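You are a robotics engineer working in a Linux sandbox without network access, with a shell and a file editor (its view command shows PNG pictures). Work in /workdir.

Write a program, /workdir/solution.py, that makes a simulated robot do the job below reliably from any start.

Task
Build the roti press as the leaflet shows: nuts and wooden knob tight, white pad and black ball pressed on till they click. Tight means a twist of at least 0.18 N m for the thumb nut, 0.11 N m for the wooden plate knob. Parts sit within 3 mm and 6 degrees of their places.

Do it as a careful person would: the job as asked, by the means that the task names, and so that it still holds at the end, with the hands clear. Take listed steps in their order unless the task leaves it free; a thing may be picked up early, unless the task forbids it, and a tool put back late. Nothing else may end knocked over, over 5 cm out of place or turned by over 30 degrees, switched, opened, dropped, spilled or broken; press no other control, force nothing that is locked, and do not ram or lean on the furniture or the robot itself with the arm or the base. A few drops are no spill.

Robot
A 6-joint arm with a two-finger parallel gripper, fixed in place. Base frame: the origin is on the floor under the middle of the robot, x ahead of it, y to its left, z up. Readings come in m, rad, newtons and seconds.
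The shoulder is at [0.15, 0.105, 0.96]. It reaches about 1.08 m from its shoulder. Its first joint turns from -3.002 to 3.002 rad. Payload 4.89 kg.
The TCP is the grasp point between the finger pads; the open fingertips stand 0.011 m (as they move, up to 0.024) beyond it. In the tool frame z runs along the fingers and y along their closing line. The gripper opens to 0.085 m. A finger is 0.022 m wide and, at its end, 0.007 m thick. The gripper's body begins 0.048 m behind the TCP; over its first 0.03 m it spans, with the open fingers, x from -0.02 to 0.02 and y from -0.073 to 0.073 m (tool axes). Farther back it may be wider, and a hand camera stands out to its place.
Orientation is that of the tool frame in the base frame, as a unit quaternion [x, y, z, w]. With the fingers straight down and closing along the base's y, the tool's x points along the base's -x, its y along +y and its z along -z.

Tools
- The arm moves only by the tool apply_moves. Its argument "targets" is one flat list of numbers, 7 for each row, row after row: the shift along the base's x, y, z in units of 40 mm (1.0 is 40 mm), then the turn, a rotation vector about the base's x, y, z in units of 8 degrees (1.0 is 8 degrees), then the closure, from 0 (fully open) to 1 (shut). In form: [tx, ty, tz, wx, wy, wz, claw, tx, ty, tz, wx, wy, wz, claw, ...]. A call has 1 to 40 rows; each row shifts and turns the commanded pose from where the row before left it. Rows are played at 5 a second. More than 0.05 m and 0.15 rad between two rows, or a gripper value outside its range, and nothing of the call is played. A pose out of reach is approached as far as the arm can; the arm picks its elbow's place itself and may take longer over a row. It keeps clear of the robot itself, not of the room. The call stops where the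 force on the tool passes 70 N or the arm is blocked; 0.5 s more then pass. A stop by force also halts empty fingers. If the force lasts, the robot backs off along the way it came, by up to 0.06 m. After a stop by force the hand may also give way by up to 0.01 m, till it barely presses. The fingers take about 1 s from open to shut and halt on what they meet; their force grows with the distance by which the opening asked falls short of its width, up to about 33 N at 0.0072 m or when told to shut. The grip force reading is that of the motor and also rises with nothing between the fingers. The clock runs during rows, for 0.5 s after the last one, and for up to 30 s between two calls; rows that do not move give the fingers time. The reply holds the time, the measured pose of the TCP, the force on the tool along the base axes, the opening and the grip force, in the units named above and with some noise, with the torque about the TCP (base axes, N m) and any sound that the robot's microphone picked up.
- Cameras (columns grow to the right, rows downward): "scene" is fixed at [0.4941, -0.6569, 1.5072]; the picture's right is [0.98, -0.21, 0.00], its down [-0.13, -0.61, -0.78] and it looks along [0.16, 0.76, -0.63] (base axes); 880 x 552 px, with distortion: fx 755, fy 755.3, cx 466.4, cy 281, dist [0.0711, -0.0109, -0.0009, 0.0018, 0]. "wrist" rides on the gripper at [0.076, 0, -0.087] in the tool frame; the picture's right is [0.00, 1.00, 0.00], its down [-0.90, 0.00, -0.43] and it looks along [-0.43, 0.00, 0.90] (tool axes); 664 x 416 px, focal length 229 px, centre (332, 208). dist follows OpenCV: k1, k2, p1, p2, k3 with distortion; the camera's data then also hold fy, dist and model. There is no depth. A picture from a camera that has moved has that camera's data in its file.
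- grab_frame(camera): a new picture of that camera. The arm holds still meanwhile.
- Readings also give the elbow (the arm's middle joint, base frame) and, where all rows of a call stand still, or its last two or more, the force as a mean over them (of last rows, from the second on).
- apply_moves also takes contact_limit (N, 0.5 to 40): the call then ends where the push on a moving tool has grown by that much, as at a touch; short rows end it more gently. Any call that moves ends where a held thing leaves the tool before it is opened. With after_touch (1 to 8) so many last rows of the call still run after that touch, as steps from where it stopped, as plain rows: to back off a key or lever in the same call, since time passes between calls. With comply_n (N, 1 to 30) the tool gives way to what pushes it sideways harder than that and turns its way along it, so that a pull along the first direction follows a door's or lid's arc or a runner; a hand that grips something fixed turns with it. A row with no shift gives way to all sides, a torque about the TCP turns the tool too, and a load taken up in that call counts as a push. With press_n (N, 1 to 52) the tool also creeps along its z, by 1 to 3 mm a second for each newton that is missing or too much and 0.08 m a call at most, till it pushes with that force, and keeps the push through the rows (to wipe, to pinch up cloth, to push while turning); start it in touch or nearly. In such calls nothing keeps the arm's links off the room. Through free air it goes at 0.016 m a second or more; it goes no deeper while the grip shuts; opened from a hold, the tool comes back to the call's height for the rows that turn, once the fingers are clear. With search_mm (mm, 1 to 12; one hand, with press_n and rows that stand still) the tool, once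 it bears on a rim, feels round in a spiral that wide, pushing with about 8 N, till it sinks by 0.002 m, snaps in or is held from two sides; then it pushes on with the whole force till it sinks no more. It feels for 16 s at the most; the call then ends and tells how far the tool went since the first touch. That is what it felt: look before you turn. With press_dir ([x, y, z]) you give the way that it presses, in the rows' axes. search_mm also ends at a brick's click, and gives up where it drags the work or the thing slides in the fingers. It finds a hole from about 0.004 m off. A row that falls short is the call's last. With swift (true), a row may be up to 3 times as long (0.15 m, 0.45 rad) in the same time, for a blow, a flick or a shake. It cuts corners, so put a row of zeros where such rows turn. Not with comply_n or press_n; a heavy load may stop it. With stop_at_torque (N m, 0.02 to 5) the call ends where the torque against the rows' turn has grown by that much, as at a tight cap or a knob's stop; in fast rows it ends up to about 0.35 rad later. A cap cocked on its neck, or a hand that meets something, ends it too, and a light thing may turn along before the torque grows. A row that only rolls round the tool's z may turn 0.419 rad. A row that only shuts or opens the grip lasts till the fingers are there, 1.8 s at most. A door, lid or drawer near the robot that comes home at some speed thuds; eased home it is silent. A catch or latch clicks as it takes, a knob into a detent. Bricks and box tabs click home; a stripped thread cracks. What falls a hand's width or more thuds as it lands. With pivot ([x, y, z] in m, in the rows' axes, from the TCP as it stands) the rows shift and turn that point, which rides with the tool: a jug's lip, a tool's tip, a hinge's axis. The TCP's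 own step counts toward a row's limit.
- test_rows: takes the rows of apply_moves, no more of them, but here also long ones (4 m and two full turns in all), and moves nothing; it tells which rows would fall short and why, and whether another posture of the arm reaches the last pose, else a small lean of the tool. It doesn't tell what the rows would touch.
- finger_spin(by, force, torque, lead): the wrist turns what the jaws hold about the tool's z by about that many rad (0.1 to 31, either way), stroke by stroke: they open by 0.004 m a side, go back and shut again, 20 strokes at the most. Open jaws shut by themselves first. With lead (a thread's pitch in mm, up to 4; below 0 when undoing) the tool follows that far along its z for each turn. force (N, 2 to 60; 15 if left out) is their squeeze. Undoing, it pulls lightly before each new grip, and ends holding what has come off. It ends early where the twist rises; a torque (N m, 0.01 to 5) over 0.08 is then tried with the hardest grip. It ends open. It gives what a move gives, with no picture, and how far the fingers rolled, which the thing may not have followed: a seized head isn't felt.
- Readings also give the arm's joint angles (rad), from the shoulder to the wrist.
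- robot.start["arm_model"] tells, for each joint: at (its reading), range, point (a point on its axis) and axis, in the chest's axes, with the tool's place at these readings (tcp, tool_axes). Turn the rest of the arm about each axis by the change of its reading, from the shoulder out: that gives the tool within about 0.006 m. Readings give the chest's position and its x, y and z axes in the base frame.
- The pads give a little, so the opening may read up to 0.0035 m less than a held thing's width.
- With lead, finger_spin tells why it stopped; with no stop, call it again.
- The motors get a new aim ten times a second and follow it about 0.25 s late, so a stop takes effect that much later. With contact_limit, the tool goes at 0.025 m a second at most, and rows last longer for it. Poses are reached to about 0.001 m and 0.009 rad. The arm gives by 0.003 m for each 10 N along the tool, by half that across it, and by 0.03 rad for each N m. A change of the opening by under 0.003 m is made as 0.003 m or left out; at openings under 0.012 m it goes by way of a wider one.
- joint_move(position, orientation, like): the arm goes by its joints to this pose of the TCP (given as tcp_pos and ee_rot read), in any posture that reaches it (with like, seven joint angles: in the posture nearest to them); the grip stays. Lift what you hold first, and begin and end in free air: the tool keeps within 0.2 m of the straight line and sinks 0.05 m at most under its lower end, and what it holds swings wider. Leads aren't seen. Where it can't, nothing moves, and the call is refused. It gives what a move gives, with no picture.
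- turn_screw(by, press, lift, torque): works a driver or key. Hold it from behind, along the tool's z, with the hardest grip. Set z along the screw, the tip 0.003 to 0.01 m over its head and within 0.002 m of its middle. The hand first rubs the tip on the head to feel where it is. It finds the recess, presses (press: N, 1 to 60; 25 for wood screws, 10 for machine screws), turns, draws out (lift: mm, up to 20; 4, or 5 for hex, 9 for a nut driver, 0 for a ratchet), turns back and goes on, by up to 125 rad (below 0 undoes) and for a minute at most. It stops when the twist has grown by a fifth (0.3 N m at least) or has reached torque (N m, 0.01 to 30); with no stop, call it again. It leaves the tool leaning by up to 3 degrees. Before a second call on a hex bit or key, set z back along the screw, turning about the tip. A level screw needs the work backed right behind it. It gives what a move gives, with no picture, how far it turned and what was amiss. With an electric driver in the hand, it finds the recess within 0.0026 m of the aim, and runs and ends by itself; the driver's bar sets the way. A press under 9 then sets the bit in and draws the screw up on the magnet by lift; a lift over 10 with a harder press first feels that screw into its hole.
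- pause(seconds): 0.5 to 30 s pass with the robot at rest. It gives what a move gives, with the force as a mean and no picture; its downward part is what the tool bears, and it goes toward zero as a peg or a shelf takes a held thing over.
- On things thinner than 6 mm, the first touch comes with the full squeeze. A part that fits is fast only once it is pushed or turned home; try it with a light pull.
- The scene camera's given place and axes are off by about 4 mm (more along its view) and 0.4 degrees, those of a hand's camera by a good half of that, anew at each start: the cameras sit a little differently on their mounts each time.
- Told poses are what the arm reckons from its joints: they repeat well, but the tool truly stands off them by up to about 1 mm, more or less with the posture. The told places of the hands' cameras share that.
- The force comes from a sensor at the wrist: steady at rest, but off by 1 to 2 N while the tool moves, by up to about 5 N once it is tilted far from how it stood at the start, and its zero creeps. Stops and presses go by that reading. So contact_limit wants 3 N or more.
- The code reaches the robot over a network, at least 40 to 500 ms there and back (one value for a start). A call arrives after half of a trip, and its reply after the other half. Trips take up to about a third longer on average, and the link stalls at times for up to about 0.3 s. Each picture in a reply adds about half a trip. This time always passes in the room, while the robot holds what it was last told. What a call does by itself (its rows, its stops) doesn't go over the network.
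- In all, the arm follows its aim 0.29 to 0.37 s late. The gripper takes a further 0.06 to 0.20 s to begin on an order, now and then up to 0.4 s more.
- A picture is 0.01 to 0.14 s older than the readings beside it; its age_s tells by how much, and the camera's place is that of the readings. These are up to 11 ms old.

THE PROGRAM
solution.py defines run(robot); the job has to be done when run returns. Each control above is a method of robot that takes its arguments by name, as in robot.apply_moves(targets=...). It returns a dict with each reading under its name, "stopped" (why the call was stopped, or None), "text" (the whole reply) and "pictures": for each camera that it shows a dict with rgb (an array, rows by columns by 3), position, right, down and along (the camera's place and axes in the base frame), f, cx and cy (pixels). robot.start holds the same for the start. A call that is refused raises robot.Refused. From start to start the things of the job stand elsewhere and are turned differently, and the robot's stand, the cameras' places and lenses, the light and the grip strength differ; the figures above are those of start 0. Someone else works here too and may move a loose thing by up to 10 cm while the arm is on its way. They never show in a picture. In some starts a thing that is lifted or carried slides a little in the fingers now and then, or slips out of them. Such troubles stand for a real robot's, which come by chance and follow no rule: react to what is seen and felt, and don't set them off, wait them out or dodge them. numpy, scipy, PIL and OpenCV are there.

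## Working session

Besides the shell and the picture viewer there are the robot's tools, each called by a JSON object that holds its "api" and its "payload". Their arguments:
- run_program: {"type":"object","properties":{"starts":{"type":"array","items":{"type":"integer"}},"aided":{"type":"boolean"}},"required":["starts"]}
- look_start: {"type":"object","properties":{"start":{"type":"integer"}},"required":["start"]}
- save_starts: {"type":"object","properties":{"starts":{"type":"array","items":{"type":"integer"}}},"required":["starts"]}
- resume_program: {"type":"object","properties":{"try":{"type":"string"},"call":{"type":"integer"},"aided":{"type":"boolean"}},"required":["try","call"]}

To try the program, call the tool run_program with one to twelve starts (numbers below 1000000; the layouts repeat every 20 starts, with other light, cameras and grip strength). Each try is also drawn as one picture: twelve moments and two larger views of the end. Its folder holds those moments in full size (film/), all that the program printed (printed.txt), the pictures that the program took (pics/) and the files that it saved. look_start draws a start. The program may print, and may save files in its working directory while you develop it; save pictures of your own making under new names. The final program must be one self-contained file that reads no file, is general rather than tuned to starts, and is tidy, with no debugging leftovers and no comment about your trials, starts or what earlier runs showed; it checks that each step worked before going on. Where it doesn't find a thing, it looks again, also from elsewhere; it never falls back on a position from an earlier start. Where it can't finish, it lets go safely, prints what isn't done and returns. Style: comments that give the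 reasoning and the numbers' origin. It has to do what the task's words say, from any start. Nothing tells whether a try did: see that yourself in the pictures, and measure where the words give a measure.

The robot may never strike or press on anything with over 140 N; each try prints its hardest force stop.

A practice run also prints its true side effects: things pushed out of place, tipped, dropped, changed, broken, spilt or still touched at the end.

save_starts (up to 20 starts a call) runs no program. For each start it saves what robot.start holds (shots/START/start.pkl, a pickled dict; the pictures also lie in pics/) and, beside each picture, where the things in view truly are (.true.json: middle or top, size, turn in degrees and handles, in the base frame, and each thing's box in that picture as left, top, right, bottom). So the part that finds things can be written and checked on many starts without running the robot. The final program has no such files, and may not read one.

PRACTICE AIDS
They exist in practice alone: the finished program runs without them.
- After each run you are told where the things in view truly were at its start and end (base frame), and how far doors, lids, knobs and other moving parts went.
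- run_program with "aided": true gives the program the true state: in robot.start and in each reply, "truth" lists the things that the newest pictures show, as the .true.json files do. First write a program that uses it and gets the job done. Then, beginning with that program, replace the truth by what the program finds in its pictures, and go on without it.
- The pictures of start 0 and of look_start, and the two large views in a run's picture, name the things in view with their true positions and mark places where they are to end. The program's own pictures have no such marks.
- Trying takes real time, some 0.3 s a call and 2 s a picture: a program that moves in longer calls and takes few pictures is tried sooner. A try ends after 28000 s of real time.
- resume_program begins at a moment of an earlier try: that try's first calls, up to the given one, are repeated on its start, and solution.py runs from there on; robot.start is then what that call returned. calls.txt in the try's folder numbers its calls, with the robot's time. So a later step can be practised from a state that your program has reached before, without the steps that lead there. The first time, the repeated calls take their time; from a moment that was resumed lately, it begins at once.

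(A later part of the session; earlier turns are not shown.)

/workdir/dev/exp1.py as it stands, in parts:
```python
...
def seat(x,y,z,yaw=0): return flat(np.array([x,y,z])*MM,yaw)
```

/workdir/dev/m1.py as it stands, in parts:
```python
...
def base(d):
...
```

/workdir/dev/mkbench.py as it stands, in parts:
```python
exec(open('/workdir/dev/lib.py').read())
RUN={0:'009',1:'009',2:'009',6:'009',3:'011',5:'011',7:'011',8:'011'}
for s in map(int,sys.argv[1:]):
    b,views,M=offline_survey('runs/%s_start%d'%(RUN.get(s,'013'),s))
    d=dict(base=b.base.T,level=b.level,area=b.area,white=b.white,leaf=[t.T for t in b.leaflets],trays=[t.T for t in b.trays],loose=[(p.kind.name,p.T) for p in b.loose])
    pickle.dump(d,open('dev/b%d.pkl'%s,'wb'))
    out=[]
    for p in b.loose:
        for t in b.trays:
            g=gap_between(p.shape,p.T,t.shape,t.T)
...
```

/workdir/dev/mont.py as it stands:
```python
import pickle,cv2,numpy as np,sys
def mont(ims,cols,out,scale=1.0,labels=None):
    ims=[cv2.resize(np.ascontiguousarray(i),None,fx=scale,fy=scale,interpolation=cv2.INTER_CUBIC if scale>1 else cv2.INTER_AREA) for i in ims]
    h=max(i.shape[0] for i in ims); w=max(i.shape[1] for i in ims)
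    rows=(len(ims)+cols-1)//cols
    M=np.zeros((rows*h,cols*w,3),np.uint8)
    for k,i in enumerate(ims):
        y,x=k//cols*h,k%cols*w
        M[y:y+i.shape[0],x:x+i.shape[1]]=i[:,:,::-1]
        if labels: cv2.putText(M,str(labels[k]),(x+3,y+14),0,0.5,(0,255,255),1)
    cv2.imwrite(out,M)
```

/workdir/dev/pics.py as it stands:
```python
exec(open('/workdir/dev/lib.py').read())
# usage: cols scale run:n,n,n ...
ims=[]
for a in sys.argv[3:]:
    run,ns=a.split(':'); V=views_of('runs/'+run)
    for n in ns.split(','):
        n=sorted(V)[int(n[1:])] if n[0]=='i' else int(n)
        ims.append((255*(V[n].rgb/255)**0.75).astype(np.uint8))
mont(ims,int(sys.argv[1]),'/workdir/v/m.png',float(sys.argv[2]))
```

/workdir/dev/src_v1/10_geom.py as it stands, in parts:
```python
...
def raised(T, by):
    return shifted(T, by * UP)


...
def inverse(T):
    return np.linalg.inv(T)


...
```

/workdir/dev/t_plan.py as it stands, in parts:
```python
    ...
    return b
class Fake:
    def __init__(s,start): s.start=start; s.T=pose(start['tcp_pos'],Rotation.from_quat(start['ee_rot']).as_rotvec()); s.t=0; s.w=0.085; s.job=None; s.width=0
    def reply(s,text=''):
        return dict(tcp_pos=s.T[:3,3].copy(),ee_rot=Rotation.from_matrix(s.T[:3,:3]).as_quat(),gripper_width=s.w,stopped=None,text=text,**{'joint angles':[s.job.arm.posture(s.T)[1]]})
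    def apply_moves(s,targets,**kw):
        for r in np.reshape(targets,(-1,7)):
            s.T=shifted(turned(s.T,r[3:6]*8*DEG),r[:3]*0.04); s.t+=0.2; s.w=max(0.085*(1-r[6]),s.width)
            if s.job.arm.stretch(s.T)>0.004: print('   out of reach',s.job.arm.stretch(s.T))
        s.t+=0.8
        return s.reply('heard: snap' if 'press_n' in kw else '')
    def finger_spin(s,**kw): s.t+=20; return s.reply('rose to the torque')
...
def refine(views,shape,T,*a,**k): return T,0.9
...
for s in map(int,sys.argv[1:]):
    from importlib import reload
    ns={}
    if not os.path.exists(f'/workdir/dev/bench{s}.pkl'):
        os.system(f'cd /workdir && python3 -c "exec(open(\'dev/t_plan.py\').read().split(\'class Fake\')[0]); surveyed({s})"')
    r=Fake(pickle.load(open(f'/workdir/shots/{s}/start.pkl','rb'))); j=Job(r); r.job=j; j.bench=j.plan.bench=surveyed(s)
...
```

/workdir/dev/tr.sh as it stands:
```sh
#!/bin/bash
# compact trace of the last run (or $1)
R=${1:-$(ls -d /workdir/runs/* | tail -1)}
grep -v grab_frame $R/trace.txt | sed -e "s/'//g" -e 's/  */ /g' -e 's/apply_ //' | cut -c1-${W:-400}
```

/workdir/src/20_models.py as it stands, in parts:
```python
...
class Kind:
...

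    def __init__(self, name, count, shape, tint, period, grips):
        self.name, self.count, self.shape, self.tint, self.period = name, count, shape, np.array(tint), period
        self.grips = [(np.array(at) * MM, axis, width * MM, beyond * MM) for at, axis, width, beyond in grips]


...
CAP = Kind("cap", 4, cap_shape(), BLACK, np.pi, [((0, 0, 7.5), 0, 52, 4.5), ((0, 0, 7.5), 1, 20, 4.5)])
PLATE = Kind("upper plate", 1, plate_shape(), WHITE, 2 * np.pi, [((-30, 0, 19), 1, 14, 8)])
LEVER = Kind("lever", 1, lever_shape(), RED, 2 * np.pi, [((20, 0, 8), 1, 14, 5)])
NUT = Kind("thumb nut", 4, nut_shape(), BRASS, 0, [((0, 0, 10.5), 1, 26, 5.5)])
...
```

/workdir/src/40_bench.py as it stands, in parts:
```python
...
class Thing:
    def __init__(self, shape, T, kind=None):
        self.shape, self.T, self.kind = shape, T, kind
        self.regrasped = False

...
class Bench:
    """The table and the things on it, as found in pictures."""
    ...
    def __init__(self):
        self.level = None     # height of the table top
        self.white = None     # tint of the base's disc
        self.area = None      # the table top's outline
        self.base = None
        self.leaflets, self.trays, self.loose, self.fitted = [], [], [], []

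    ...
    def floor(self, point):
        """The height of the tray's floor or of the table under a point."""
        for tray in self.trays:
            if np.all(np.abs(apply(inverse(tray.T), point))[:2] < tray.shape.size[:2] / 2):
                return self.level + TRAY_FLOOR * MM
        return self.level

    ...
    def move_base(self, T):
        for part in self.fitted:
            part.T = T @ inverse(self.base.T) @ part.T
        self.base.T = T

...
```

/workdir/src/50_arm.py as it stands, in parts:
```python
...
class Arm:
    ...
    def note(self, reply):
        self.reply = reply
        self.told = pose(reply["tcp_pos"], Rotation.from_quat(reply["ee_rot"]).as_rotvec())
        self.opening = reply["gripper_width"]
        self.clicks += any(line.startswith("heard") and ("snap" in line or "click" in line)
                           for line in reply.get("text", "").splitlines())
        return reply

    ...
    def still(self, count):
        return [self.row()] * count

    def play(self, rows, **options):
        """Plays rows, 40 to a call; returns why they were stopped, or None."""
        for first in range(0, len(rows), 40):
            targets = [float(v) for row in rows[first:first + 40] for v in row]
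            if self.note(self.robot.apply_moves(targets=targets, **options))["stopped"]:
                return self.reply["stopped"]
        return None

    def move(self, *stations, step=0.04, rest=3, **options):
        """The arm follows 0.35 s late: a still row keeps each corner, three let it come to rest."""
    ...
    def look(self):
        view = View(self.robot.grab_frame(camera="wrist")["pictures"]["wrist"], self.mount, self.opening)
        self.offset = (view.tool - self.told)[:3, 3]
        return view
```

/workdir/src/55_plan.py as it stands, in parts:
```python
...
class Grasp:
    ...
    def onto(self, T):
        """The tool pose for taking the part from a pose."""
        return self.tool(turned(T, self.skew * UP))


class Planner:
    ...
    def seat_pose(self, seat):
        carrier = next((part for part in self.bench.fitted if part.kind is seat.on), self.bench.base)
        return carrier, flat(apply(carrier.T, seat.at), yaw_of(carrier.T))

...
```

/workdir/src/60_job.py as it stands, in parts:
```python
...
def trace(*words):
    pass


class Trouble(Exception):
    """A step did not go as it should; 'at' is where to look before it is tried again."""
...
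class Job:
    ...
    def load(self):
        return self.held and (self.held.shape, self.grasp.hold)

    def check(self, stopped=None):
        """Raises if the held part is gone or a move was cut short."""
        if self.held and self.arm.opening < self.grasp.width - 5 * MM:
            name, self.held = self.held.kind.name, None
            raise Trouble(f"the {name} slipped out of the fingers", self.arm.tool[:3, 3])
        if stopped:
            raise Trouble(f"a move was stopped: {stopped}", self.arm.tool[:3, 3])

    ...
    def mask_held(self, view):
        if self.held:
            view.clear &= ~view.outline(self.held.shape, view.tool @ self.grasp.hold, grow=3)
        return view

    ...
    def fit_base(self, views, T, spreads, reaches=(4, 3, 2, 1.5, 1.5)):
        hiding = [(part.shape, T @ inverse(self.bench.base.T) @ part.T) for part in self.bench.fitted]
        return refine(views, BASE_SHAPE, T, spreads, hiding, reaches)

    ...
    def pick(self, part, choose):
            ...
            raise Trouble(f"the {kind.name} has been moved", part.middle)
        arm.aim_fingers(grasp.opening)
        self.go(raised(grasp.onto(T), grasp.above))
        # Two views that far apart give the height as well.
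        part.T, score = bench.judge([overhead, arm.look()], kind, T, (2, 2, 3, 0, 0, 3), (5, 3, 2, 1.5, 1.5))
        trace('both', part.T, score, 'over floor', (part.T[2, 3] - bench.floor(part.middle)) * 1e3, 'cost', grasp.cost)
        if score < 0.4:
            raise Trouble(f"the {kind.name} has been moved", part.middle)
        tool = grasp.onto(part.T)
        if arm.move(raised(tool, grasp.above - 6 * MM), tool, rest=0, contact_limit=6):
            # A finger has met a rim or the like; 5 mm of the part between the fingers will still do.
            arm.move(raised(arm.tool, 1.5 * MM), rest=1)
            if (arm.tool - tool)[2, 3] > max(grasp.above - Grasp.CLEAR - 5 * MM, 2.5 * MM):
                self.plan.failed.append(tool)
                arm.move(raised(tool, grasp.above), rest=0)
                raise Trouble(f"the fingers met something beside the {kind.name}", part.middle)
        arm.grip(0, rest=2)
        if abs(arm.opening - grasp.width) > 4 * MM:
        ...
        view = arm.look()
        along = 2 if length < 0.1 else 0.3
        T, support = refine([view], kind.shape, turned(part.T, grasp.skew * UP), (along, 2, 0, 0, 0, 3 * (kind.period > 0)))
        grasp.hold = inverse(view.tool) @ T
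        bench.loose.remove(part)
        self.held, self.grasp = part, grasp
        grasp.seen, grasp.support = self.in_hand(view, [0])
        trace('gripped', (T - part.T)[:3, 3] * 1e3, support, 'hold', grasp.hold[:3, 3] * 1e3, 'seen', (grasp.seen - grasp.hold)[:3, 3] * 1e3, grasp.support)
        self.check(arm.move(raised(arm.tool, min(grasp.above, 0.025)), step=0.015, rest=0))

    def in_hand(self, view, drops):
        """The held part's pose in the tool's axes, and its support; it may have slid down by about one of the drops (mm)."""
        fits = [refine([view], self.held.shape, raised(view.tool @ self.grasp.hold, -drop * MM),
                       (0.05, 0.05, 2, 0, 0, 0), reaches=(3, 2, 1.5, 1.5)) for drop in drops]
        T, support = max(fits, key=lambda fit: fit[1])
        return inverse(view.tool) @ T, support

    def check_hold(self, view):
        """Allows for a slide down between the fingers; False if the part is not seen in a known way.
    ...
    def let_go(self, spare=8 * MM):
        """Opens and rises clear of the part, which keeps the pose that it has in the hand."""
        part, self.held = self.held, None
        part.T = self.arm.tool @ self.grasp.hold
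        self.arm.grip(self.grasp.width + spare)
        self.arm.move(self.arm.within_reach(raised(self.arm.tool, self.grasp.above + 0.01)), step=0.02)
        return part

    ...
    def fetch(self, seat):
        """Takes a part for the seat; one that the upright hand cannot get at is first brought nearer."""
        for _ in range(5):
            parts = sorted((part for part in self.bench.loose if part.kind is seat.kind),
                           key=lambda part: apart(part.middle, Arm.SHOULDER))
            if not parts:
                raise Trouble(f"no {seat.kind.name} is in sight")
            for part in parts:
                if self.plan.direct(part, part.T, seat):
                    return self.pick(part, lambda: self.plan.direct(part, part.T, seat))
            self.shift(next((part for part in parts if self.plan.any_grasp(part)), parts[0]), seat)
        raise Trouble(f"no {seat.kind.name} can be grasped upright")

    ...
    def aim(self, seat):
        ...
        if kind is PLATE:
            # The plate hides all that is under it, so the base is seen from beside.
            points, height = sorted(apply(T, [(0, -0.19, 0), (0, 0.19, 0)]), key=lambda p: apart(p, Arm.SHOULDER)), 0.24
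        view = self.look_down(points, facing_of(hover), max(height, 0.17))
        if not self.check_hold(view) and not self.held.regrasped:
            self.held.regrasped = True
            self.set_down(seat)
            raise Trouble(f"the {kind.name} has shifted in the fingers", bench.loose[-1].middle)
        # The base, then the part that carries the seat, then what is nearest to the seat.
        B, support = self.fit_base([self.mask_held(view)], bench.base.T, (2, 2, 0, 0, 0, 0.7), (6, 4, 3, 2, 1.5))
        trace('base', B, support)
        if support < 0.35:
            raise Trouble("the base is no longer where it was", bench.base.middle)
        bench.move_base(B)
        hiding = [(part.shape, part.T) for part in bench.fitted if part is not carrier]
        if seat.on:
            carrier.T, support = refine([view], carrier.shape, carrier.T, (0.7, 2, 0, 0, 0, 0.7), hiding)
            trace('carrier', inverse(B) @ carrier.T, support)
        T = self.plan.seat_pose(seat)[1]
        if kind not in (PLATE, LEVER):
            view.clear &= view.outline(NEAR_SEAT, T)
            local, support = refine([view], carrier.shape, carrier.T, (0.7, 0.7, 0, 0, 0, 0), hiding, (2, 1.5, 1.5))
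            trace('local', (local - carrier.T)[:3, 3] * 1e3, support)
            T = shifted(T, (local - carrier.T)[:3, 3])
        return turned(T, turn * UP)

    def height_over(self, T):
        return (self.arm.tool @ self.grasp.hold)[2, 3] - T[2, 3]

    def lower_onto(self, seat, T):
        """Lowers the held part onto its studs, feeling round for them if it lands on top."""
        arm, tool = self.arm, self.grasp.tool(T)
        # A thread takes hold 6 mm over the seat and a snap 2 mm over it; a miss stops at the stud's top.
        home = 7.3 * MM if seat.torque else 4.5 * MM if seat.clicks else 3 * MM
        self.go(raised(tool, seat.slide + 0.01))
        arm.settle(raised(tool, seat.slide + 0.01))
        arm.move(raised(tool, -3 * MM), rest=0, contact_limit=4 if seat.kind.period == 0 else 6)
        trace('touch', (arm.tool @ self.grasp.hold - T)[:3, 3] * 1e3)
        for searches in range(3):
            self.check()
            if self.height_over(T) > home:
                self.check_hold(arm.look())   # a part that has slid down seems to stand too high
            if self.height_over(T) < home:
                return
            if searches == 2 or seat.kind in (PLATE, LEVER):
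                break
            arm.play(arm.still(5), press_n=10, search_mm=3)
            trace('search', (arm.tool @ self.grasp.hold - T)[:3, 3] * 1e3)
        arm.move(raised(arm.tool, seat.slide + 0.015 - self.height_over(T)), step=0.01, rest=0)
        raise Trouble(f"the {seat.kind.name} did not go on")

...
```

```bash
cd /workdir && python3 - <<'E'
s=open('dev/t_plan.py').read()
a=s.index('class Fake')
s='''exec(open('/workdir/dev/lib.py').read())
import traceback
def surveyed(s):
    d=pickle.load(open(f'/workdir/dev/b{s}.pkl','rb')); b=Bench(); b.level,b.area,b.white=d['level'],d['area'],d['white']; b.base=Thing(BASE_SHAPE,d['base']); b.leaflets=[Thing(LEAFLET_SHAPE,T) for T in d['leaf']]
    K={k.name:k for k in KINDS}
    b.trays=[Thing(TRAY_SHAPE,T) for T in d['trays']]; b.loose=[Thing(K[k].shape,T,K[k]) for k,T in d['loose']]
    for p in b.loose: p.T[2,3]=b.floor(p.middle)
    return b
'''+s[a:]
a=s.index("    from importlib"); b=s.index("    r=Fake")
s=s[:a]+s[b:]
s=s.replace("text=text,","text=text,contact_force=[0,0,0],wrist_torque=[0,0,0],")
open('dev/t_plan.py','w').write(s)
E
rm dev/bench*.pkl; export OMP_NUM_THREADS=1 OPENBLAS_NUM_THREADS=1; (python3 dev/t_plan.py 0 1 2 3 4 5 6 7 8 9 > /tmp/a.txt 2>&1 &  python3 dev/t_plan.py 10 11 12 13 14 15 16 17 18 19 > /tmp/b.txt 2>&1; wait); cat /tmp/a.txt /tmp/b.txt | sed -e 's/   */ /g' -e 's/\[[^]]*\]//' | tr '\n' ' ' | sed 's/\(cpu [0-9]*\)/\1\n/g'
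```

```text
 low block lean 0 q6 72 w52/64; tall block lean 12 q6 4 w52/64; set down tall block   cap lean 0 q6 25 w20/32; set down cap   thumb nut lean 6 q6 38 w26/38; set down thumb nut   thumb nut lean 36 q6 -2 w26/38; set down thumb nut   start 0 done 17 sim 853 cpu 15
  low block lean 0 q6 -130 w52/64; cap lean 0 q6 -40 w52/58; start 1 done 17 sim 796 cpu 4
  low block lean 0 q6 -56 w52/64; cap lean 0 q6 31 w20/32; set down cap   start 2 done 17 sim 800 cpu 7
  low block lean 0 q6 -39 w52/58; set down tall block   cap lean 0 q6 45 w20/32; set down cap   thumb nut lean 6 q6 -47 w26/38; set down thumb nut   start 3 done 17 sim 833 cpu 13
  low block lean 0 q6 -41 w52/64; cap lean 0 q6 48 w20/32; set down cap   cap lean 0 q6 61 w20/32; set down cap   start 4 done 17 sim 823 cpu 15
  low block lean 42 q6 172 w52/67; set down low block   tall block lean 12 q6 -35 w52/64; set down tall block   thumb nut lean 12 q6 -4 w26/38; set down thumb nut   start 5 done 17 sim 845 cpu 13
  low block lean 0 q6 -50 w52/64; cap lean 0 q6 15 w52/58; thumb nut lean 18 q6 4 w26/38; set down thumb nut   start 6 done 17 sim 803 cpu 7
  cap lean 0 q6 30 w52/67; set down cap   start 7 done 17 sim 808 cpu 7
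  low block lean 0 q6 -55 w52/64; tall block lean 18 q6 14 w52/64; set down tall block   cap lean 0 q6 53 w20/35; set down cap   start 8 done 17 sim 820 cpu 10
  start 9 done 17 sim 785 cpu 4
  cap lean 0 q6 -16 w52/58; set down lever   thumb nut lean 0 q6 31 w26/38; start 10 done 17 sim 814 cpu 6
  low block lean 18 q6 -20 w52/64; set down low block   low block lean 0 q6 -65 w52/64; cap lean 0 q6 17 w20/32; set down cap   start 11 done 17 sim 824 cpu 9
  low block lean 18 q6 -166 w20/32; set down low block   start 12 done 17 sim 815 cpu 7
  cap lean 0 q6 36 w20/32; set down cap   start 13 done 17 sim 814 cpu 7
  low block lean 0 q6 -41 w52/58; cap lean 6 q6 39 w52/67; set down cap   set down thumb nut   start 14 done 17 sim 830 cpu 23
  tall block lean 42 q6 -73 w52/70; set down tall block   thumb nut lean 24 q6 -7 w26/38; set down thumb nut   start 15 done 17 sim 829 cpu 15
  tall block lean 0 q6 -90 w52/64; tall block lean 18 q6 -34 w52/64; set down tall block   cap lean 0 q6 31 w20/32; set down cap   thumb nut lean 12 q6 1 w26/38; set down thumb nut   start 16 done 17 sim 838 cpu 11
  low block lean 0 q6 -37 w52/64; tall block lean 12 q6 33 w20/38; set down tall block   thumb nut lean 12 q6 3 w26/38; set down thumb nut   start 17 done 17 sim 818 cpu 9
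  low block lean 0 q6 -49 w52/64; tall block lean 12 q6 -45 w20/32; set down tall block   start 18 done 17 sim 802 cpu 7
  tall block lean 12 q6 -119 w52/64; set down tall block   set down thumb nut   start 19 done 17 sim 832 cpu 10
 
```

```bash
cd /workdir && python3 - <<'E'
p='src/60_job.py'; s=open(p).read()
a=s.index("        # The base, then the part that carries the seat"); b=s.index("        T = self.plan.seat_pose(seat)[1]\n        if kind not in")
s=s[:a]+'''        # First all of what carries the seat, then what is nearest to the seat.
        self.mask_held(view)
        hiding = [(part.shape, part.T) for part in bench.fitted if part is not carrier]
        if seat.on:
            # Plate and lever have play along their axles.
            found, support = refine([view], carrier.shape, carrier.T, (1.5, 2, 0, 0, 0, 0.7), hiding, (6, 4, 3, 2, 1.5))
        else:
            found, support = self.fit_base([view], carrier.T, (2, 2, 0, 0, 0, 0.7), (6, 4, 3, 2, 1.5))
        trace('carrier', inverse(bench.base.T) @ found, support)
        if support < 0.35:
            raise Trouble("the press is no longer where it was", bench.base.middle)
        if seat.on:
            carrier.T = found
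        else:
            bench.move_base(found)
'''+s[b:]
s=s.replace("""        for searches in range(3):
            self.check()
            if self.height_over(T) > home:
                self.check_hold(arm.look())   # a part that has slid down seems to stand too high
            if self.height_over(T) < home:
                return
            if searches == 2 or seat.kind in (PLATE, LEVER):
                break
            arm.play(arm.still(5), press_n=10, search_mm=3)
""","""        # Rubbing on a stud can end the move as well; a search would then drag the press about, so it comes last.
        for push in ({"press_n": 8}, {"press_n": 10, "search_mm": 3}, {"press_n": 10, "search_mm": 5}, None):
            self.check()
            if self.height_over(T) > home:
                self.check_hold(arm.look())   # a part that has slid down seems to stand too high
            if self.height_over(T) < home:
                return
            if push is None or (seat.kind in (PLATE, LEVER) and "search_mm" in push):
                break
            arm.play(arm.still(6), **push)
""")
s=s.replace("""        tool = grasp.onto(part.T)
        if arm.move(raised(tool, grasp.above - 6""","""        tool, empty = grasp.onto(part.T), arm.lift
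        if arm.move(raised(tool, grasp.above - 6""")
s=s.replace("""        self.check(arm.move(raised(arm.tool, min(grasp.above, 0.025)), step=0.015, rest=0))
""","""        self.check(arm.move(raised(arm.tool, min(grasp.above, 0.025)), step=0.015, rest=0))
        trace('load', empty - arm.lift)
        if empty - arm.lift > kind.weight + 2.5:
            # It is caught on something, and that is coming up with it.
            arm.move(view.tool, step=0.005, rest=1)
            part.stuck = True
            bench.loose.append(self.let_go(grasp.opening - grasp.width))
            raise Trouble(f"the {kind.name} is stuck", part.middle)
""")
s=s.replace("""            parts = sorted((part for part in self.bench.loose if part.kind is seat.kind),""","""            parts = sorted((part for part in self.bench.loose if part.kind is seat.kind and not part.stuck),""")
open(p,'w').write(s)
p='src/40_bench.py'; s=open(p).read()
s=s.replace("self.regrasped = False","self.regrasped = self.stuck = False")
open(p,'w').write(s)
p='src/50_arm.py'; s=open(p).read()
s=s.replace("""        self.opening = reply["gripper_width"]
""","""        self.opening, self.lift = reply["gripper_width"], reply["contact_force"][2]
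""")
open(p,'w').write(s)
p='src/20_models.py'; s=open(p).read()
s=s.replace("def __init__(self, name, count, shape, tint, period, grips):","def __init__(self, name, count, shape, tint, period, grips, weight=1.0):")
s=s.replace("        self.grips = [(np","        self.weight = weight\n        self.grips = [(np")
s=s.replace("[((-30, 0, 19), 1, 14, 8)])","[((-30, 0, 19), 1, 14, 8)], weight=6.0)").replace("[((20, 0, 8), 1, 14, 5)])","[((20, 0, 8), 1, 14, 5)], weight=2.6)")
open(p,'w').write(s)
E
python3 dev/t_plan.py 9 | tail -3; cp dev/devsol.py solution.py
```

```text
start 9 done 17 sim 785 cpu 4
```

{"api": "run_program", "payload": {"starts": [3,7,10,14,15,17], "aided": true}}

```text
start 3: the program ran to its end; ended at 770 s after 350 calls; force stops 0; side effects: none; picture: runs/014_start3/film.png
truly, at the start (base frame, m): roti press base middle [0.643, 0.332, 0.792], turned -38.0 degrees; upper press plate middle [0.311, 0.561, 0.757], turned -145.0 degrees; press lever middle [0.41, 0.508, 0.757], turned 35.0 degrees; low bearing block middle [0.822, 0.175, 0.754], turned -48.0 degrees; bearing cap middle [0.588, 0.191, 0.746], turned 108.0 degrees; low bearing block middle [0.87, 0.112, 0.754], turned 166.0 degrees; bearing cap middle [0.789, 0.033, 0.75], turned -44.0 degrees; tall bearing block middle [0.866, 0.219, 0.768], turned -44.0 degrees; bearing cap middle [0.742, 0.124, 0.75], turned -46.0 degrees; tall bearing block middle [0.966, 0.237, 0.764], turned 165.0 degrees; bearing cap middle [0.833, 0.076, 0.75], turned -48.0 degrees; thumb nut middle [0.844, -0.023, 0.751], turned 135.0 degrees; thumb nut middle [0.888, 0.021, 0.751], turned 135.0 degrees; thumb nut middle [0.974, 0.08, 0.751], turned -118.0 degrees; thumb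 nut middle [0.995, 0.124, 0.751], turned 143.0 degrees; pressure pad middle [0.69, 0.044, 0.754], turned 135.0 degrees
truly, at the end (base frame, m): roti press base middle [0.643, 0.332, 0.792], turned -38.0 degrees; upper press plate middle [0.626, 0.345, 0.797], turned -38.0 degrees; press lever middle [0.385, 0.527, 0.757], turned 36.0 degrees; low bearing block middle [0.588, 0.44, 0.782], turned -39.0 degrees; bearing cap middle [0.588, 0.439, 0.799], turned 142.0 degrees; low bearing block middle [0.526, 0.362, 0.782], turned 141.0 degrees; bearing cap middle [0.526, 0.362, 0.799], turned -38.0 degrees; tall bearing block middle [0.76, 0.303, 0.796], turned -38.0 degrees; bearing cap middle [0.742, 0.124, 0.75], turned -46.0 degrees; tall bearing block middle [0.698, 0.225, 0.796], turned 141.0 degrees; bearing cap middle [0.833, 0.076, 0.75], turned -48.0 degrees; thumb nut middle [0.576, 0.449, 0.813], turned 164.0 degrees; thumb nut middle [0.513, 0.371, 0.813], turned 160.0 degrees; thumb nut middle [0.974, 0.08, 0.751], turned -118.0 degrees; thumb nut middle [0.995, 0.124, 0.751], turned 143.0 degrees; pressure pad middle [0.643, 0.332, 0.802], turned 95.0 degrees
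trying again: the press is no longer where it was
trying again: the press is no longer where it was
trying again: the press is no longer where it was
trying again: the press is no longer where it was
stopped: the press is no longer where it was
not fitted: lever, cap, cap, thumb nut, thumb nut, black ball
real 1081 cpu 35 sim 769 calls 350

start 7: the program ran to its end; ended at 908 s after 357 calls; force stops 0; side effects: none; picture: runs/014_start7/film.png
truly, at the start (base frame, m): roti press base middle [0.518, 0.128, 0.792], turned -148.0 degrees; upper press plate middle [0.247, 0.296, 0.757], turned -133.0 degrees; press lever middle [0.354, 0.265, 0.757], turned 47.0 degrees; low bearing block middle [0.751, -0.037, 0.754], turned -48.0 degrees; bearing cap middle [0.663, -0.124, 0.75], turned -42.0 degrees; low bearing block middle [0.806, -0.092, 0.754], turned -46.0 degrees; bearing cap middle [0.718, -0.18, 0.75], turned -44.0 degrees; tall bearing block middle [0.742, 0.077, 0.764], turned 59.0 degrees; bearing cap middle [0.683, -0.061, 0.75], turned -146.0 degrees; tall bearing block middle [0.894, 0.065, 0.764], turned 118.0 degrees; bearing cap middle [0.762, -0.136, 0.75], turned -48.0 degrees; thumb nut middle [0.774, -0.235, 0.751], turned 135.0 degrees; thumb nut middle [0.817, -0.191, 0.751], turned 135.0 degrees; thumb nut middle [0.941, -0.029, 0.747], turned 31.0 degrees; thumb nut middle [0.92, -0.138, 0.751], turned -107.0 degrees; pressure pad middle [0.619, -0.168, 0.754], turned 135.0 degrees
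truly, at the end (base frame, m): roti press base middle [0.518, 0.128, 0.792], turned -148.0 degrees; upper press plate middle [0.536, 0.14, 0.797], turned -148.0 degrees; press lever middle [0.327, 0.28, 0.757], turned -162.0 degrees; low bearing block middle [0.637, 0.143, 0.782], turned 32.0 degrees; bearing cap middle [0.638, 0.142, 0.799], turned -148.0 degrees; low bearing block middle [0.584, 0.228, 0.782], turned 32.0 degrees; bearing cap middle [0.585, 0.229, 0.799], turned -148.0 degrees; tall bearing block middle [0.451, 0.028, 0.796], turned 32.0 degrees; bearing cap middle [0.683, -0.061, 0.75], turned -146.0 degrees; tall bearing block middle [0.398, 0.113, 0.796], turned 31.0 degrees; bearing cap middle [0.762, -0.136, 0.75], turned -48.0 degrees; thumb nut middle [0.651, 0.151, 0.813], turned 128.0 degrees; thumb nut middle [0.599, 0.237, 0.813], turned 174.0 degrees; thumb nut middle [0.941, -0.029, 0.747], turned 31.0 degrees; thumb nut middle [0.92, -0.138, 0.751], turned -107.0 degrees; pressure pad middle [0.518, 0.128, 0.802], turned 137.0 degrees
trying again: the cap has been moved
trying again: the press is no longer where it was
trying again: the press is no longer where it was
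trying again: the press is no longer where it was
trying again: the press is no longer where it was
stopped: the press is no longer where it was
not fitted: lever, cap, cap, thumb nut, thumb nut, black ball
real 1256 cpu 34 sim 907 calls 357

start 10: the program ran to its end; ended at 1037 s after 491 calls; force stops 0; side effects: none; picture: runs/014_start10/film.png
truly, at the start (base frame, m): roti press base middle [0.405, 0.205, 0.792], turned -163.0 degrees; upper press plate middle [0.139, 0.432, 0.757], turned -132.0 degrees; press lever middle [0.247, 0.401, 0.757], turned 48.0 degrees; low bearing block middle [0.668, 0.053, 0.754], turned -60.0 degrees; bearing cap middle [0.555, -0.008, 0.75], turned -91.0 degrees; low bearing block middle [0.709, -0.004, 0.754], turned 137.0 degrees; bearing cap middle [0.612, -0.074, 0.75], turned -44.0 degrees; tall bearing block middle [0.79, 0.026, 0.768], turned 18.0 degrees; bearing cap middle [0.601, 0.025, 0.75], turned -46.0 degrees; tall bearing block middle [0.778, 0.143, 0.764], turned -14.0 degrees; bearing cap middle [0.656, -0.03, 0.75], turned -48.0 degrees; thumb nut middle [0.668, -0.129, 0.751], turned 135.0 degrees; thumb nut middle [0.711, -0.085, 0.751], turned 135.0 degrees; thumb nut middle [0.628, 0.095, 0.751], turned -161.0 degrees; thumb nut middle [0.791, -0.048, 0.751], turned 107.0 degrees; pressure pad middle [0.513, -0.062, 0.754], turned 135.0 degrees
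truly, at the end (base frame, m): roti press base middle [0.405, 0.205, 0.792], turned -163.0 degrees; upper press plate middle [0.425, 0.213, 0.797], turned -163.0 degrees; press lever middle [0.414, 0.207, 0.826], turned -163.0 degrees; low bearing block middle [0.526, 0.19, 0.782], turned 17.0 degrees; bearing cap middle [0.525, 0.19, 0.799], turned -163.0 degrees; low bearing block middle [0.495, 0.287, 0.782], turned -163.0 degrees; bearing cap middle [0.315, 0.124, 0.827], turned -162.0 degrees; tall bearing block middle [0.314, 0.125, 0.796], turned 18.0 degrees; bearing cap middle [0.496, 0.286, 0.799], turned 17.0 degrees; tall bearing block middle [0.285, 0.221, 0.796], turned 17.0 degrees; thumb nut middle [0.511, 0.29, 0.813], turned 145.0 degrees; thumb nut middle [0.3, 0.12, 0.841], turned 128.0 degrees; thumb nut middle [0.54, 0.195, 0.813], turned -136.0 degrees; pressure pad middle [0.405, 0.207, 0.802], turned -178.0 degrees; wooden plate knob middle [0.39, 0.255, 0.807], turned 161.0 degrees; lever ball middle [0.522, 0.24, 0.846], turned 122.0 degrees
trying again: the cap is no longer where it was
trying again: the black ball is no longer where it was
real 1625 cpu 34 sim 1037 calls 491

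start 14: the program ran to its end; ended at 758 s after 363 calls; force stops 0; side effects: none; picture: runs/014_start14/film.png
truly, at the start (base frame, m): roti press base middle [0.537, 0.308, 0.792], turned -43.0 degrees; upper press plate middle [0.208, 0.519, 0.757], turned -147.0 degrees; press lever middle [0.305, 0.463, 0.757], turned 33.0 degrees; low bearing block middle [0.716, 0.14, 0.754], turned -48.0 degrees; bearing cap middle [0.479, 0.136, 0.746], turned -166.0 degrees; low bearing block middle [0.771, 0.085, 0.754], turned -46.0 degrees; bearing cap middle [0.683, -0.003, 0.75], turned -44.0 degrees; tall bearing block middle [0.934, 0.263, 0.764], turned -96.0 degrees; bearing cap middle [0.648, 0.122, 0.75], turned 39.0 degrees; tall bearing block middle [0.775, 0.154, 0.768], turned -129.0 degrees; bearing cap middle [0.727, 0.041, 0.75], turned -48.0 degrees; thumb nut middle [0.738, -0.058, 0.751], turned 135.0 degrees; thumb nut middle [0.782, -0.014, 0.751], turned 135.0 degrees; thumb nut middle [0.856, 0.009, 0.751], turned 171.0 degrees; thumb nut middle [0.985, 0.127, 0.747], turned -110.0 degrees; pressure pad middle [0.584, 0.008, 0.754], turned 135.0 degrees
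truly, at the end (base frame, m): roti press base middle [0.537, 0.308, 0.792], turned -43.0 degrees; upper press plate middle [0.521, 0.322, 0.797], turned -43.0 degrees; press lever middle [0.28, 0.478, 0.757], turned 35.0 degrees; low bearing block middle [0.491, 0.42, 0.782], turned -42.0 degrees; bearing cap middle [0.49, 0.42, 0.799], turned -43.0 degrees; low bearing block middle [0.422, 0.347, 0.782], turned -43.0 degrees; bearing cap middle [0.422, 0.346, 0.799], turned -43.0 degrees; tall bearing block middle [0.583, 0.197, 0.796], turned 137.0 degrees; bearing cap middle [0.648, 0.122, 0.75], turned 39.0 degrees; tall bearing block middle [0.651, 0.269, 0.796], turned 137.0 degrees; bearing cap middle [0.727, 0.041, 0.75], turned -48.0 degrees; thumb nut middle [0.479, 0.431, 0.813], turned 159.0 degrees; thumb nut middle [0.41, 0.357, 0.813], turned 160.0 degrees; thumb nut middle [0.856, 0.009, 0.751], turned 171.0 degrees; thumb nut middle [0.985, 0.127, 0.747], turned -110.0 degrees; pressure pad middle [0.536, 0.308, 0.802], turned 62.0 degrees
trying again: the upper plate has shifted in the fingers
trying again: the press is no longer where it was
trying again: the press is no longer where it was
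trying again: the press is no longer where it was
trying again: the press is no longer where it was
stopped: the press is no longer where it was
not fitted: lever, cap, cap, thumb nut, thumb nut, black ball
real 1057 cpu 32 sim 758 calls 363

start 15: the program ran to its end; ended at 785 s after 363 calls; force stops 0; side effects: none; picture: runs/014_start15/film.png
truly, at the start (base frame, m): roti press base middle [0.601, 0.1, 0.792], turned -154.0 degrees; upper press plate middle [0.308, 0.326, 0.757], turned -129.0 degrees; press lever middle [0.417, 0.303, 0.757], turned 51.0 degrees; low bearing block middle [0.786, -0.001, 0.754], turned -48.0 degrees; bearing cap middle [0.699, -0.089, 0.75], turned -42.0 degrees; low bearing block middle [0.833, -0.04, 0.754], turned 57.0 degrees; bearing cap middle [0.754, -0.144, 0.75], turned -44.0 degrees; tall bearing block middle [0.995, 0.081, 0.764], turned -43.0 degrees; bearing cap middle [0.742, -0.045, 0.75], turned -46.0 degrees; tall bearing block middle [0.885, -0.013, 0.768], turned -42.0 degrees; bearing cap middle [0.798, -0.1, 0.75], turned -48.0 degrees; thumb nut middle [0.809, -0.199, 0.751], turned 135.0 degrees; thumb nut middle [0.853, -0.156, 0.751], turned 135.0 degrees; thumb nut middle [1.061, 0.017, 0.747], turned 159.0 degrees; thumb nut middle [0.907, -0.127, 0.751], turned -95.0 degrees; pressure pad middle [0.655, -0.133, 0.754], turned 135.0 degrees
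truly, at the end (base frame, m): roti press base middle [0.6, 0.1, 0.792], turned -154.0 degrees; upper press plate middle [0.619, 0.11, 0.797], turned -154.0 degrees; press lever middle [0.588, 0.194, 0.79], turned -20.0 degrees; low bearing block middle [0.722, 0.104, 0.782], turned 27.0 degrees; bearing cap middle [0.721, 0.103, 0.799], turned -155.0 degrees; low bearing block middle [0.677, 0.194, 0.782], turned 26.0 degrees; bearing cap middle [0.754, -0.144, 0.75], turned -44.0 degrees; tall bearing block middle [0.48, 0.097, 0.796], turned 25.0 degrees; bearing cap middle [0.677, 0.193, 0.799], turned -154.0 degrees; tall bearing block middle [0.524, 0.007, 0.796], turned 26.0 degrees; bearing cap middle [0.798, -0.1, 0.75], turned -48.0 degrees; thumb nut middle [0.736, 0.11, 0.813], turned 164.0 degrees; thumb nut middle [0.692, 0.2, 0.813], turned 138.0 degrees; thumb nut middle [1.061, 0.017, 0.747], turned 159.0 degrees; thumb nut middle [0.907, -0.127, 0.751], turned -95.0 degrees; pressure pad middle [0.6, 0.101, 0.802], turned -169.0 degrees
trying again: the thumb nut slipped out of the fingers
trying again: the press is no longer where it was
trying again: the press is no longer where it was
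trying again: the press is no longer where it was
trying again: the press is no longer where it was
stopped: the lever slipped out of the fingers
not fitted: lever, cap, cap, thumb nut, thumb nut, black ball
real 1090 cpu 40 sim 784 calls 363

start 17: the program ran to its end; ended at 796 s after 366 calls; force stops 0; side effects: none; picture: runs/014_start17/film.png
truly, at the start (base frame, m): roti press base middle [0.571, 0.345, 0.792], turned -40.0 degrees; upper press plate middle [0.233, 0.523, 0.757], turned -138.0 degrees; press lever middle [0.337, 0.483, 0.757], turned 42.0 degrees; low bearing block middle [0.756, 0.167, 0.754], turned -50.0 degrees; bearing cap middle [0.568, 0.127, 0.746], turned -111.0 degrees; low bearing block middle [0.809, 0.11, 0.754], turned -48.0 degrees; bearing cap middle [0.718, 0.026, 0.75], turned -46.0 degrees; tall bearing block middle [0.773, 0.212, 0.768], turned 147.0 degrees; bearing cap middle [0.48, 0.192, 0.746], turned -116.0 degrees; tall bearing block middle [0.957, 0.311, 0.764], turned -36.0 degrees; bearing cap middle [0.764, 0.068, 0.75], turned -50.0 degrees; thumb nut middle [0.771, -0.032, 0.751], turned 133.0 degrees; thumb nut middle [0.817, 0.011, 0.751], turned 133.0 degrees; thumb nut middle [0.862, 0.053, 0.751], turned 133.0 degrees; thumb nut middle [1.015, 0.179, 0.747], turned 61.0 degrees; pressure pad middle [0.62, 0.041, 0.754], turned 133.0 degrees
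truly, at the end (base frame, m): roti press base middle [0.571, 0.345, 0.792], turned -40.0 degrees; upper press plate middle [0.554, 0.358, 0.797], turned -40.0 degrees; press lever middle [0.303, 0.5, 0.757], turned -144.0 degrees; low bearing block middle [0.518, 0.454, 0.782], turned -39.0 degrees; bearing cap middle [0.454, 0.376, 0.799], turned -40.0 degrees; low bearing block middle [0.454, 0.377, 0.782], turned -40.0 degrees; bearing cap middle [0.718, 0.026, 0.75], turned -46.0 degrees; tall bearing block middle [0.687, 0.313, 0.796], turned 141.0 degrees; bearing cap middle [0.518, 0.453, 0.799], turned -40.0 degrees; tall bearing block middle [0.623, 0.236, 0.796], turned -39.0 degrees; bearing cap middle [0.764, 0.068, 0.75], turned -50.0 degrees; thumb nut middle [0.506, 0.464, 0.813], turned 152.0 degrees; thumb nut middle [0.862, 0.053, 0.751], turned 133.0 degrees; thumb nut middle [1.015, 0.179, 0.747], turned 61.0 degrees; pressure pad middle [0.57, 0.344, 0.802], turned 93.0 degrees; wooden plate knob middle [0.539, 0.306, 0.807], turned 110.0 degrees
trying again: the press is no longer where it was
trying again: the press is no longer where it was
trying again: the press is no longer where it was
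trying again: the press is no longer where it was
stopped: the press is no longer where it was
not fitted: lever, cap, cap, thumb nut, thumb nut, black ball
real 1095 cpu 36 sim 796 calls 366
```

```bash
cd /workdir; for s in 3 7 14 15 17; do echo "-- $s"; grep -A8 -m1 'step 11' runs/014_start$s/trace.txt >/dev/null; grep -v '^#' runs/014_start$s/trace.txt | awk '/step 11 /{c=1} c' | grep -E 'carrier|in hand' | head -2; done; for s in 3 7 14 17; do grep -m1 -B2 'TROUBLE the press' runs/014_start$s/trace.txt >/dev/null;  awk '/grab_frame/{n=$1} /TROUBLE the press/{print n; exit}' runs/014_start$s/trace.txt; done; W=220 dev/tr.sh runs/014_start15 | grep -B7 -A2 'slipped'
```

```text
-- 3
    in hand [-0.01 -0.    0.39] 0.70 was 0.78
    carrier [0.0 -0.0 0.0 | -0.0 t0.0] 0.00
-- 7
    in hand [ 0.01 -0.03  5.34] 0.95 was 0.68
    carrier [0.0 0.0 0.0 | -0.0 t0.0] 0.00
-- 14
    in hand [ 0.    0.01 -0.44] 0.94 was 0.87
    carrier [0.0 0.0 0.0 | -0.0 t0.0] 0.00
-- 15
    in hand [-0.    0.04  1.74] 0.97 was 0.78
    carrier [-0.0 0.0 0.0 | -0.0 t0.0] 0.00
-- 17
    in hand [ 0.   -0.03  0.75] 0.87 was 0.83
    carrier [0.0 0.0 0.0 | 0.0 t0.0] 0.00
#312
#318
#325
#328
 overhead thumb nut [808.3 -198.0 744.2 | 0.0 t0.0] 0.85 [-0.11 0.12 0. ]
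#110 {d: 6:[-63.18 37.1 -39.18]/[ 0.08 -0.14 0.27]/c0.55} t208 [ 808.7 -198.3 795.2] F [ 0.15 0.17 -0.35] M [0. 0.09 0. ] w38.0/0
 both [808.5 -197.6 743.9 | 0.0 t0.0] 0.90 over floor -0.37 cost 0.00
#112 {contact_limit: 6, d: 3:[ 0.21 -0.66 -22.31]/[ 0.11 -0.03 -0.2 ]/c0.55} t210 [ 809.7 -199.5 772.9] F [-0.2 -0.3 0. ] M [ 0.04 -0.03 0.01] w38.0/0
#113 {d: 3:[0. 0. 0.]/[0. 0. 0.]/c1.00} t212 [ 809.7 -199.5 772.8] F [-0.08 -0.3 -0.15] M [ 0.05 -0.01 0. ] w25.2/35
 gripped [0.01 0.18 0. ] 0.75 hold [ 0.72 0.26 28.72] seen [ 0. -0. -0.02] 0.75
#115 {d: 2:[ 0. 0. 22.]/[0. 0. 0.]/c1.00} t214 [ 809.3 -199.2 794.9] F [ 0.3 -0.2 0. ] M [ 0.04 0.06 -0.02] w0.0/15 stopped in row 2: the held thing left the tool; the commanded pose is now the measured one
 TROUBLE the thumb nut slipped out of the fingers
 === step 5 thumb nut
#116 {d: 12:[ 55.37 -87.02 138.55]/[ 0.11 -0.01 15. ]/c0.00} t217 [ 864.9 -286.2 933.5] F [-0.07 0. 0.22] M [0. 0.01 0.01] w85.3/0
--
 === step 11 lever
#355 {d: 27:[109.06 -43.81 36.36]/[ -0.19 0.07 164.48]/c1.00} t775 [688.4 44.8 932.3] F [ 0.52 -0.63 -2.3 ] M [0.05 0.07 0. ] w13.9/35
#357 {d: 6:[-81.81 56.37 1.35]/[ 0.01 -0.11 0.4 ]/c1.00} t777 [607.1 101.1 933.5] F [ 0.05 -0.51 -2.47] M [0.13 0.07 0.02] w13.9/35
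#359 {d: 6:[55.44 81.75 -0.12]/[-0.03 0.34 -0.06]/c1.00} t780 [662.8 183. 933.7] F [ 0.47 -0.36 -2.04] M [0.12 0. 0.02] w13.9/35
 base again [600.5 101.2 740.2 | -154.4 t0.0] 0.00
 stock missing []
#361 {d: 25:[-85.02 -94.14 -37.38]/[ -0.28 0.02 -164.75]/c1.00} t782 [643.6 163.1 929.2] F [ 0.6 -0.8 -0.1] M [0.12 0.09 0. ] w0.0/25 stopped in row 5: the held thing left the tool; the commanded pose is now the measured
 TROUBLE the lever slipped out of the fingers
#362 {d: 8:[ 31.79 -49.04 25.12]/[-0.24 -0.02 34.73]/c1.00} t784 [675.2 113.8 953.8] F [ 0.29 -0.64 -0.01] M [0.08 0.05 0.01] w0.0/26
```

```bash
cd /workdir && python3 dev/pics.py 2 1.0 014_start3:312 014_start7:318 014_start15:358,117; grep -E 'in hand' runs/014_start15/trace.txt | awk '{printf "%s ", $0}' | sed 's/  */ /g; s/in hand//g'; echo; for s in 3 7 10 14 17; do echo "$s:" $(grep -E 'in hand' runs/014_start$s/trace.txt | sed 's/.*\[\(.*\)\].*/\1/' | awk '{printf "%.1f ", $3}'); done
```

```text
  [-0. 0.01 0.09] 0.87 was 0.88  [0. 0. 0.2] 0.94 was 0.92  [-0.01 0.04 -0.72] 0.66 was 0.71  [-0. 0. 0.07] 0.83 was 0.86  [ 0. -0.01 0.14] 0.80 was 0.90  [ 0. 0. -0.22] 0.87 was 0.84  [-0. 0.01 -0.05] 0.85 was 0.77  [ 0. -0. -0.09] 0.71 was 0.82  [-0.01 0. 1.26] 0.83 was 0.82  [ 0. -0. -0.2] 0.96 was 0.88  [0. 0.01 0.09] 0.85 was 0.86  [ 0.01 0.02 -0. ] 0.83 was 0.79  [-0. 0.04 1.74] 0.97 was 0.78  [-0. -0.01 2.64] 0.97 was 0.78  [-0. -0. 0.65] 0.97 was 0.78  [-0.02 -0.01 5.63] 0.94 was 0.78 
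3: -0.2 -0.2 -0.4 -0.1 0.2 -0.0 -0.2 0.1 -0.2 -0.2 -0.3 0.4 0.3 0.1 0.5 0.2
7: 0.0 0.0 -0.4 0.2 0.2 -0.2 0.2 0.1 -0.0 0.1 -0.5 -0.1 0.1 5.3 -0.1 0.8 0.7 -0.2
10: 0.1 -0.1 -0.3 0.1 -0.1 -0.2 -0.4 -0.2 0.3 0.1 -0.1 -0.1 -0.1 -1.6 0.3 -0.1 -0.5 0.2 0.2 -0.0
14: -0.1 0.1 7.5 -0.1 0.1 0.1 -0.1 0.1 0.4 -0.3 -0.2 0.1 -0.4 0.0 -0.3 -0.4 1.7
17: -0.1 -0.3 -0.4 0.2 0.1 0.1 0.1 -0.0 -0.2 -0.2 -0.2 -0.1 -0.4 0.0 0.2 0.8 1.5 -0.2 -0.2 -0.1
```

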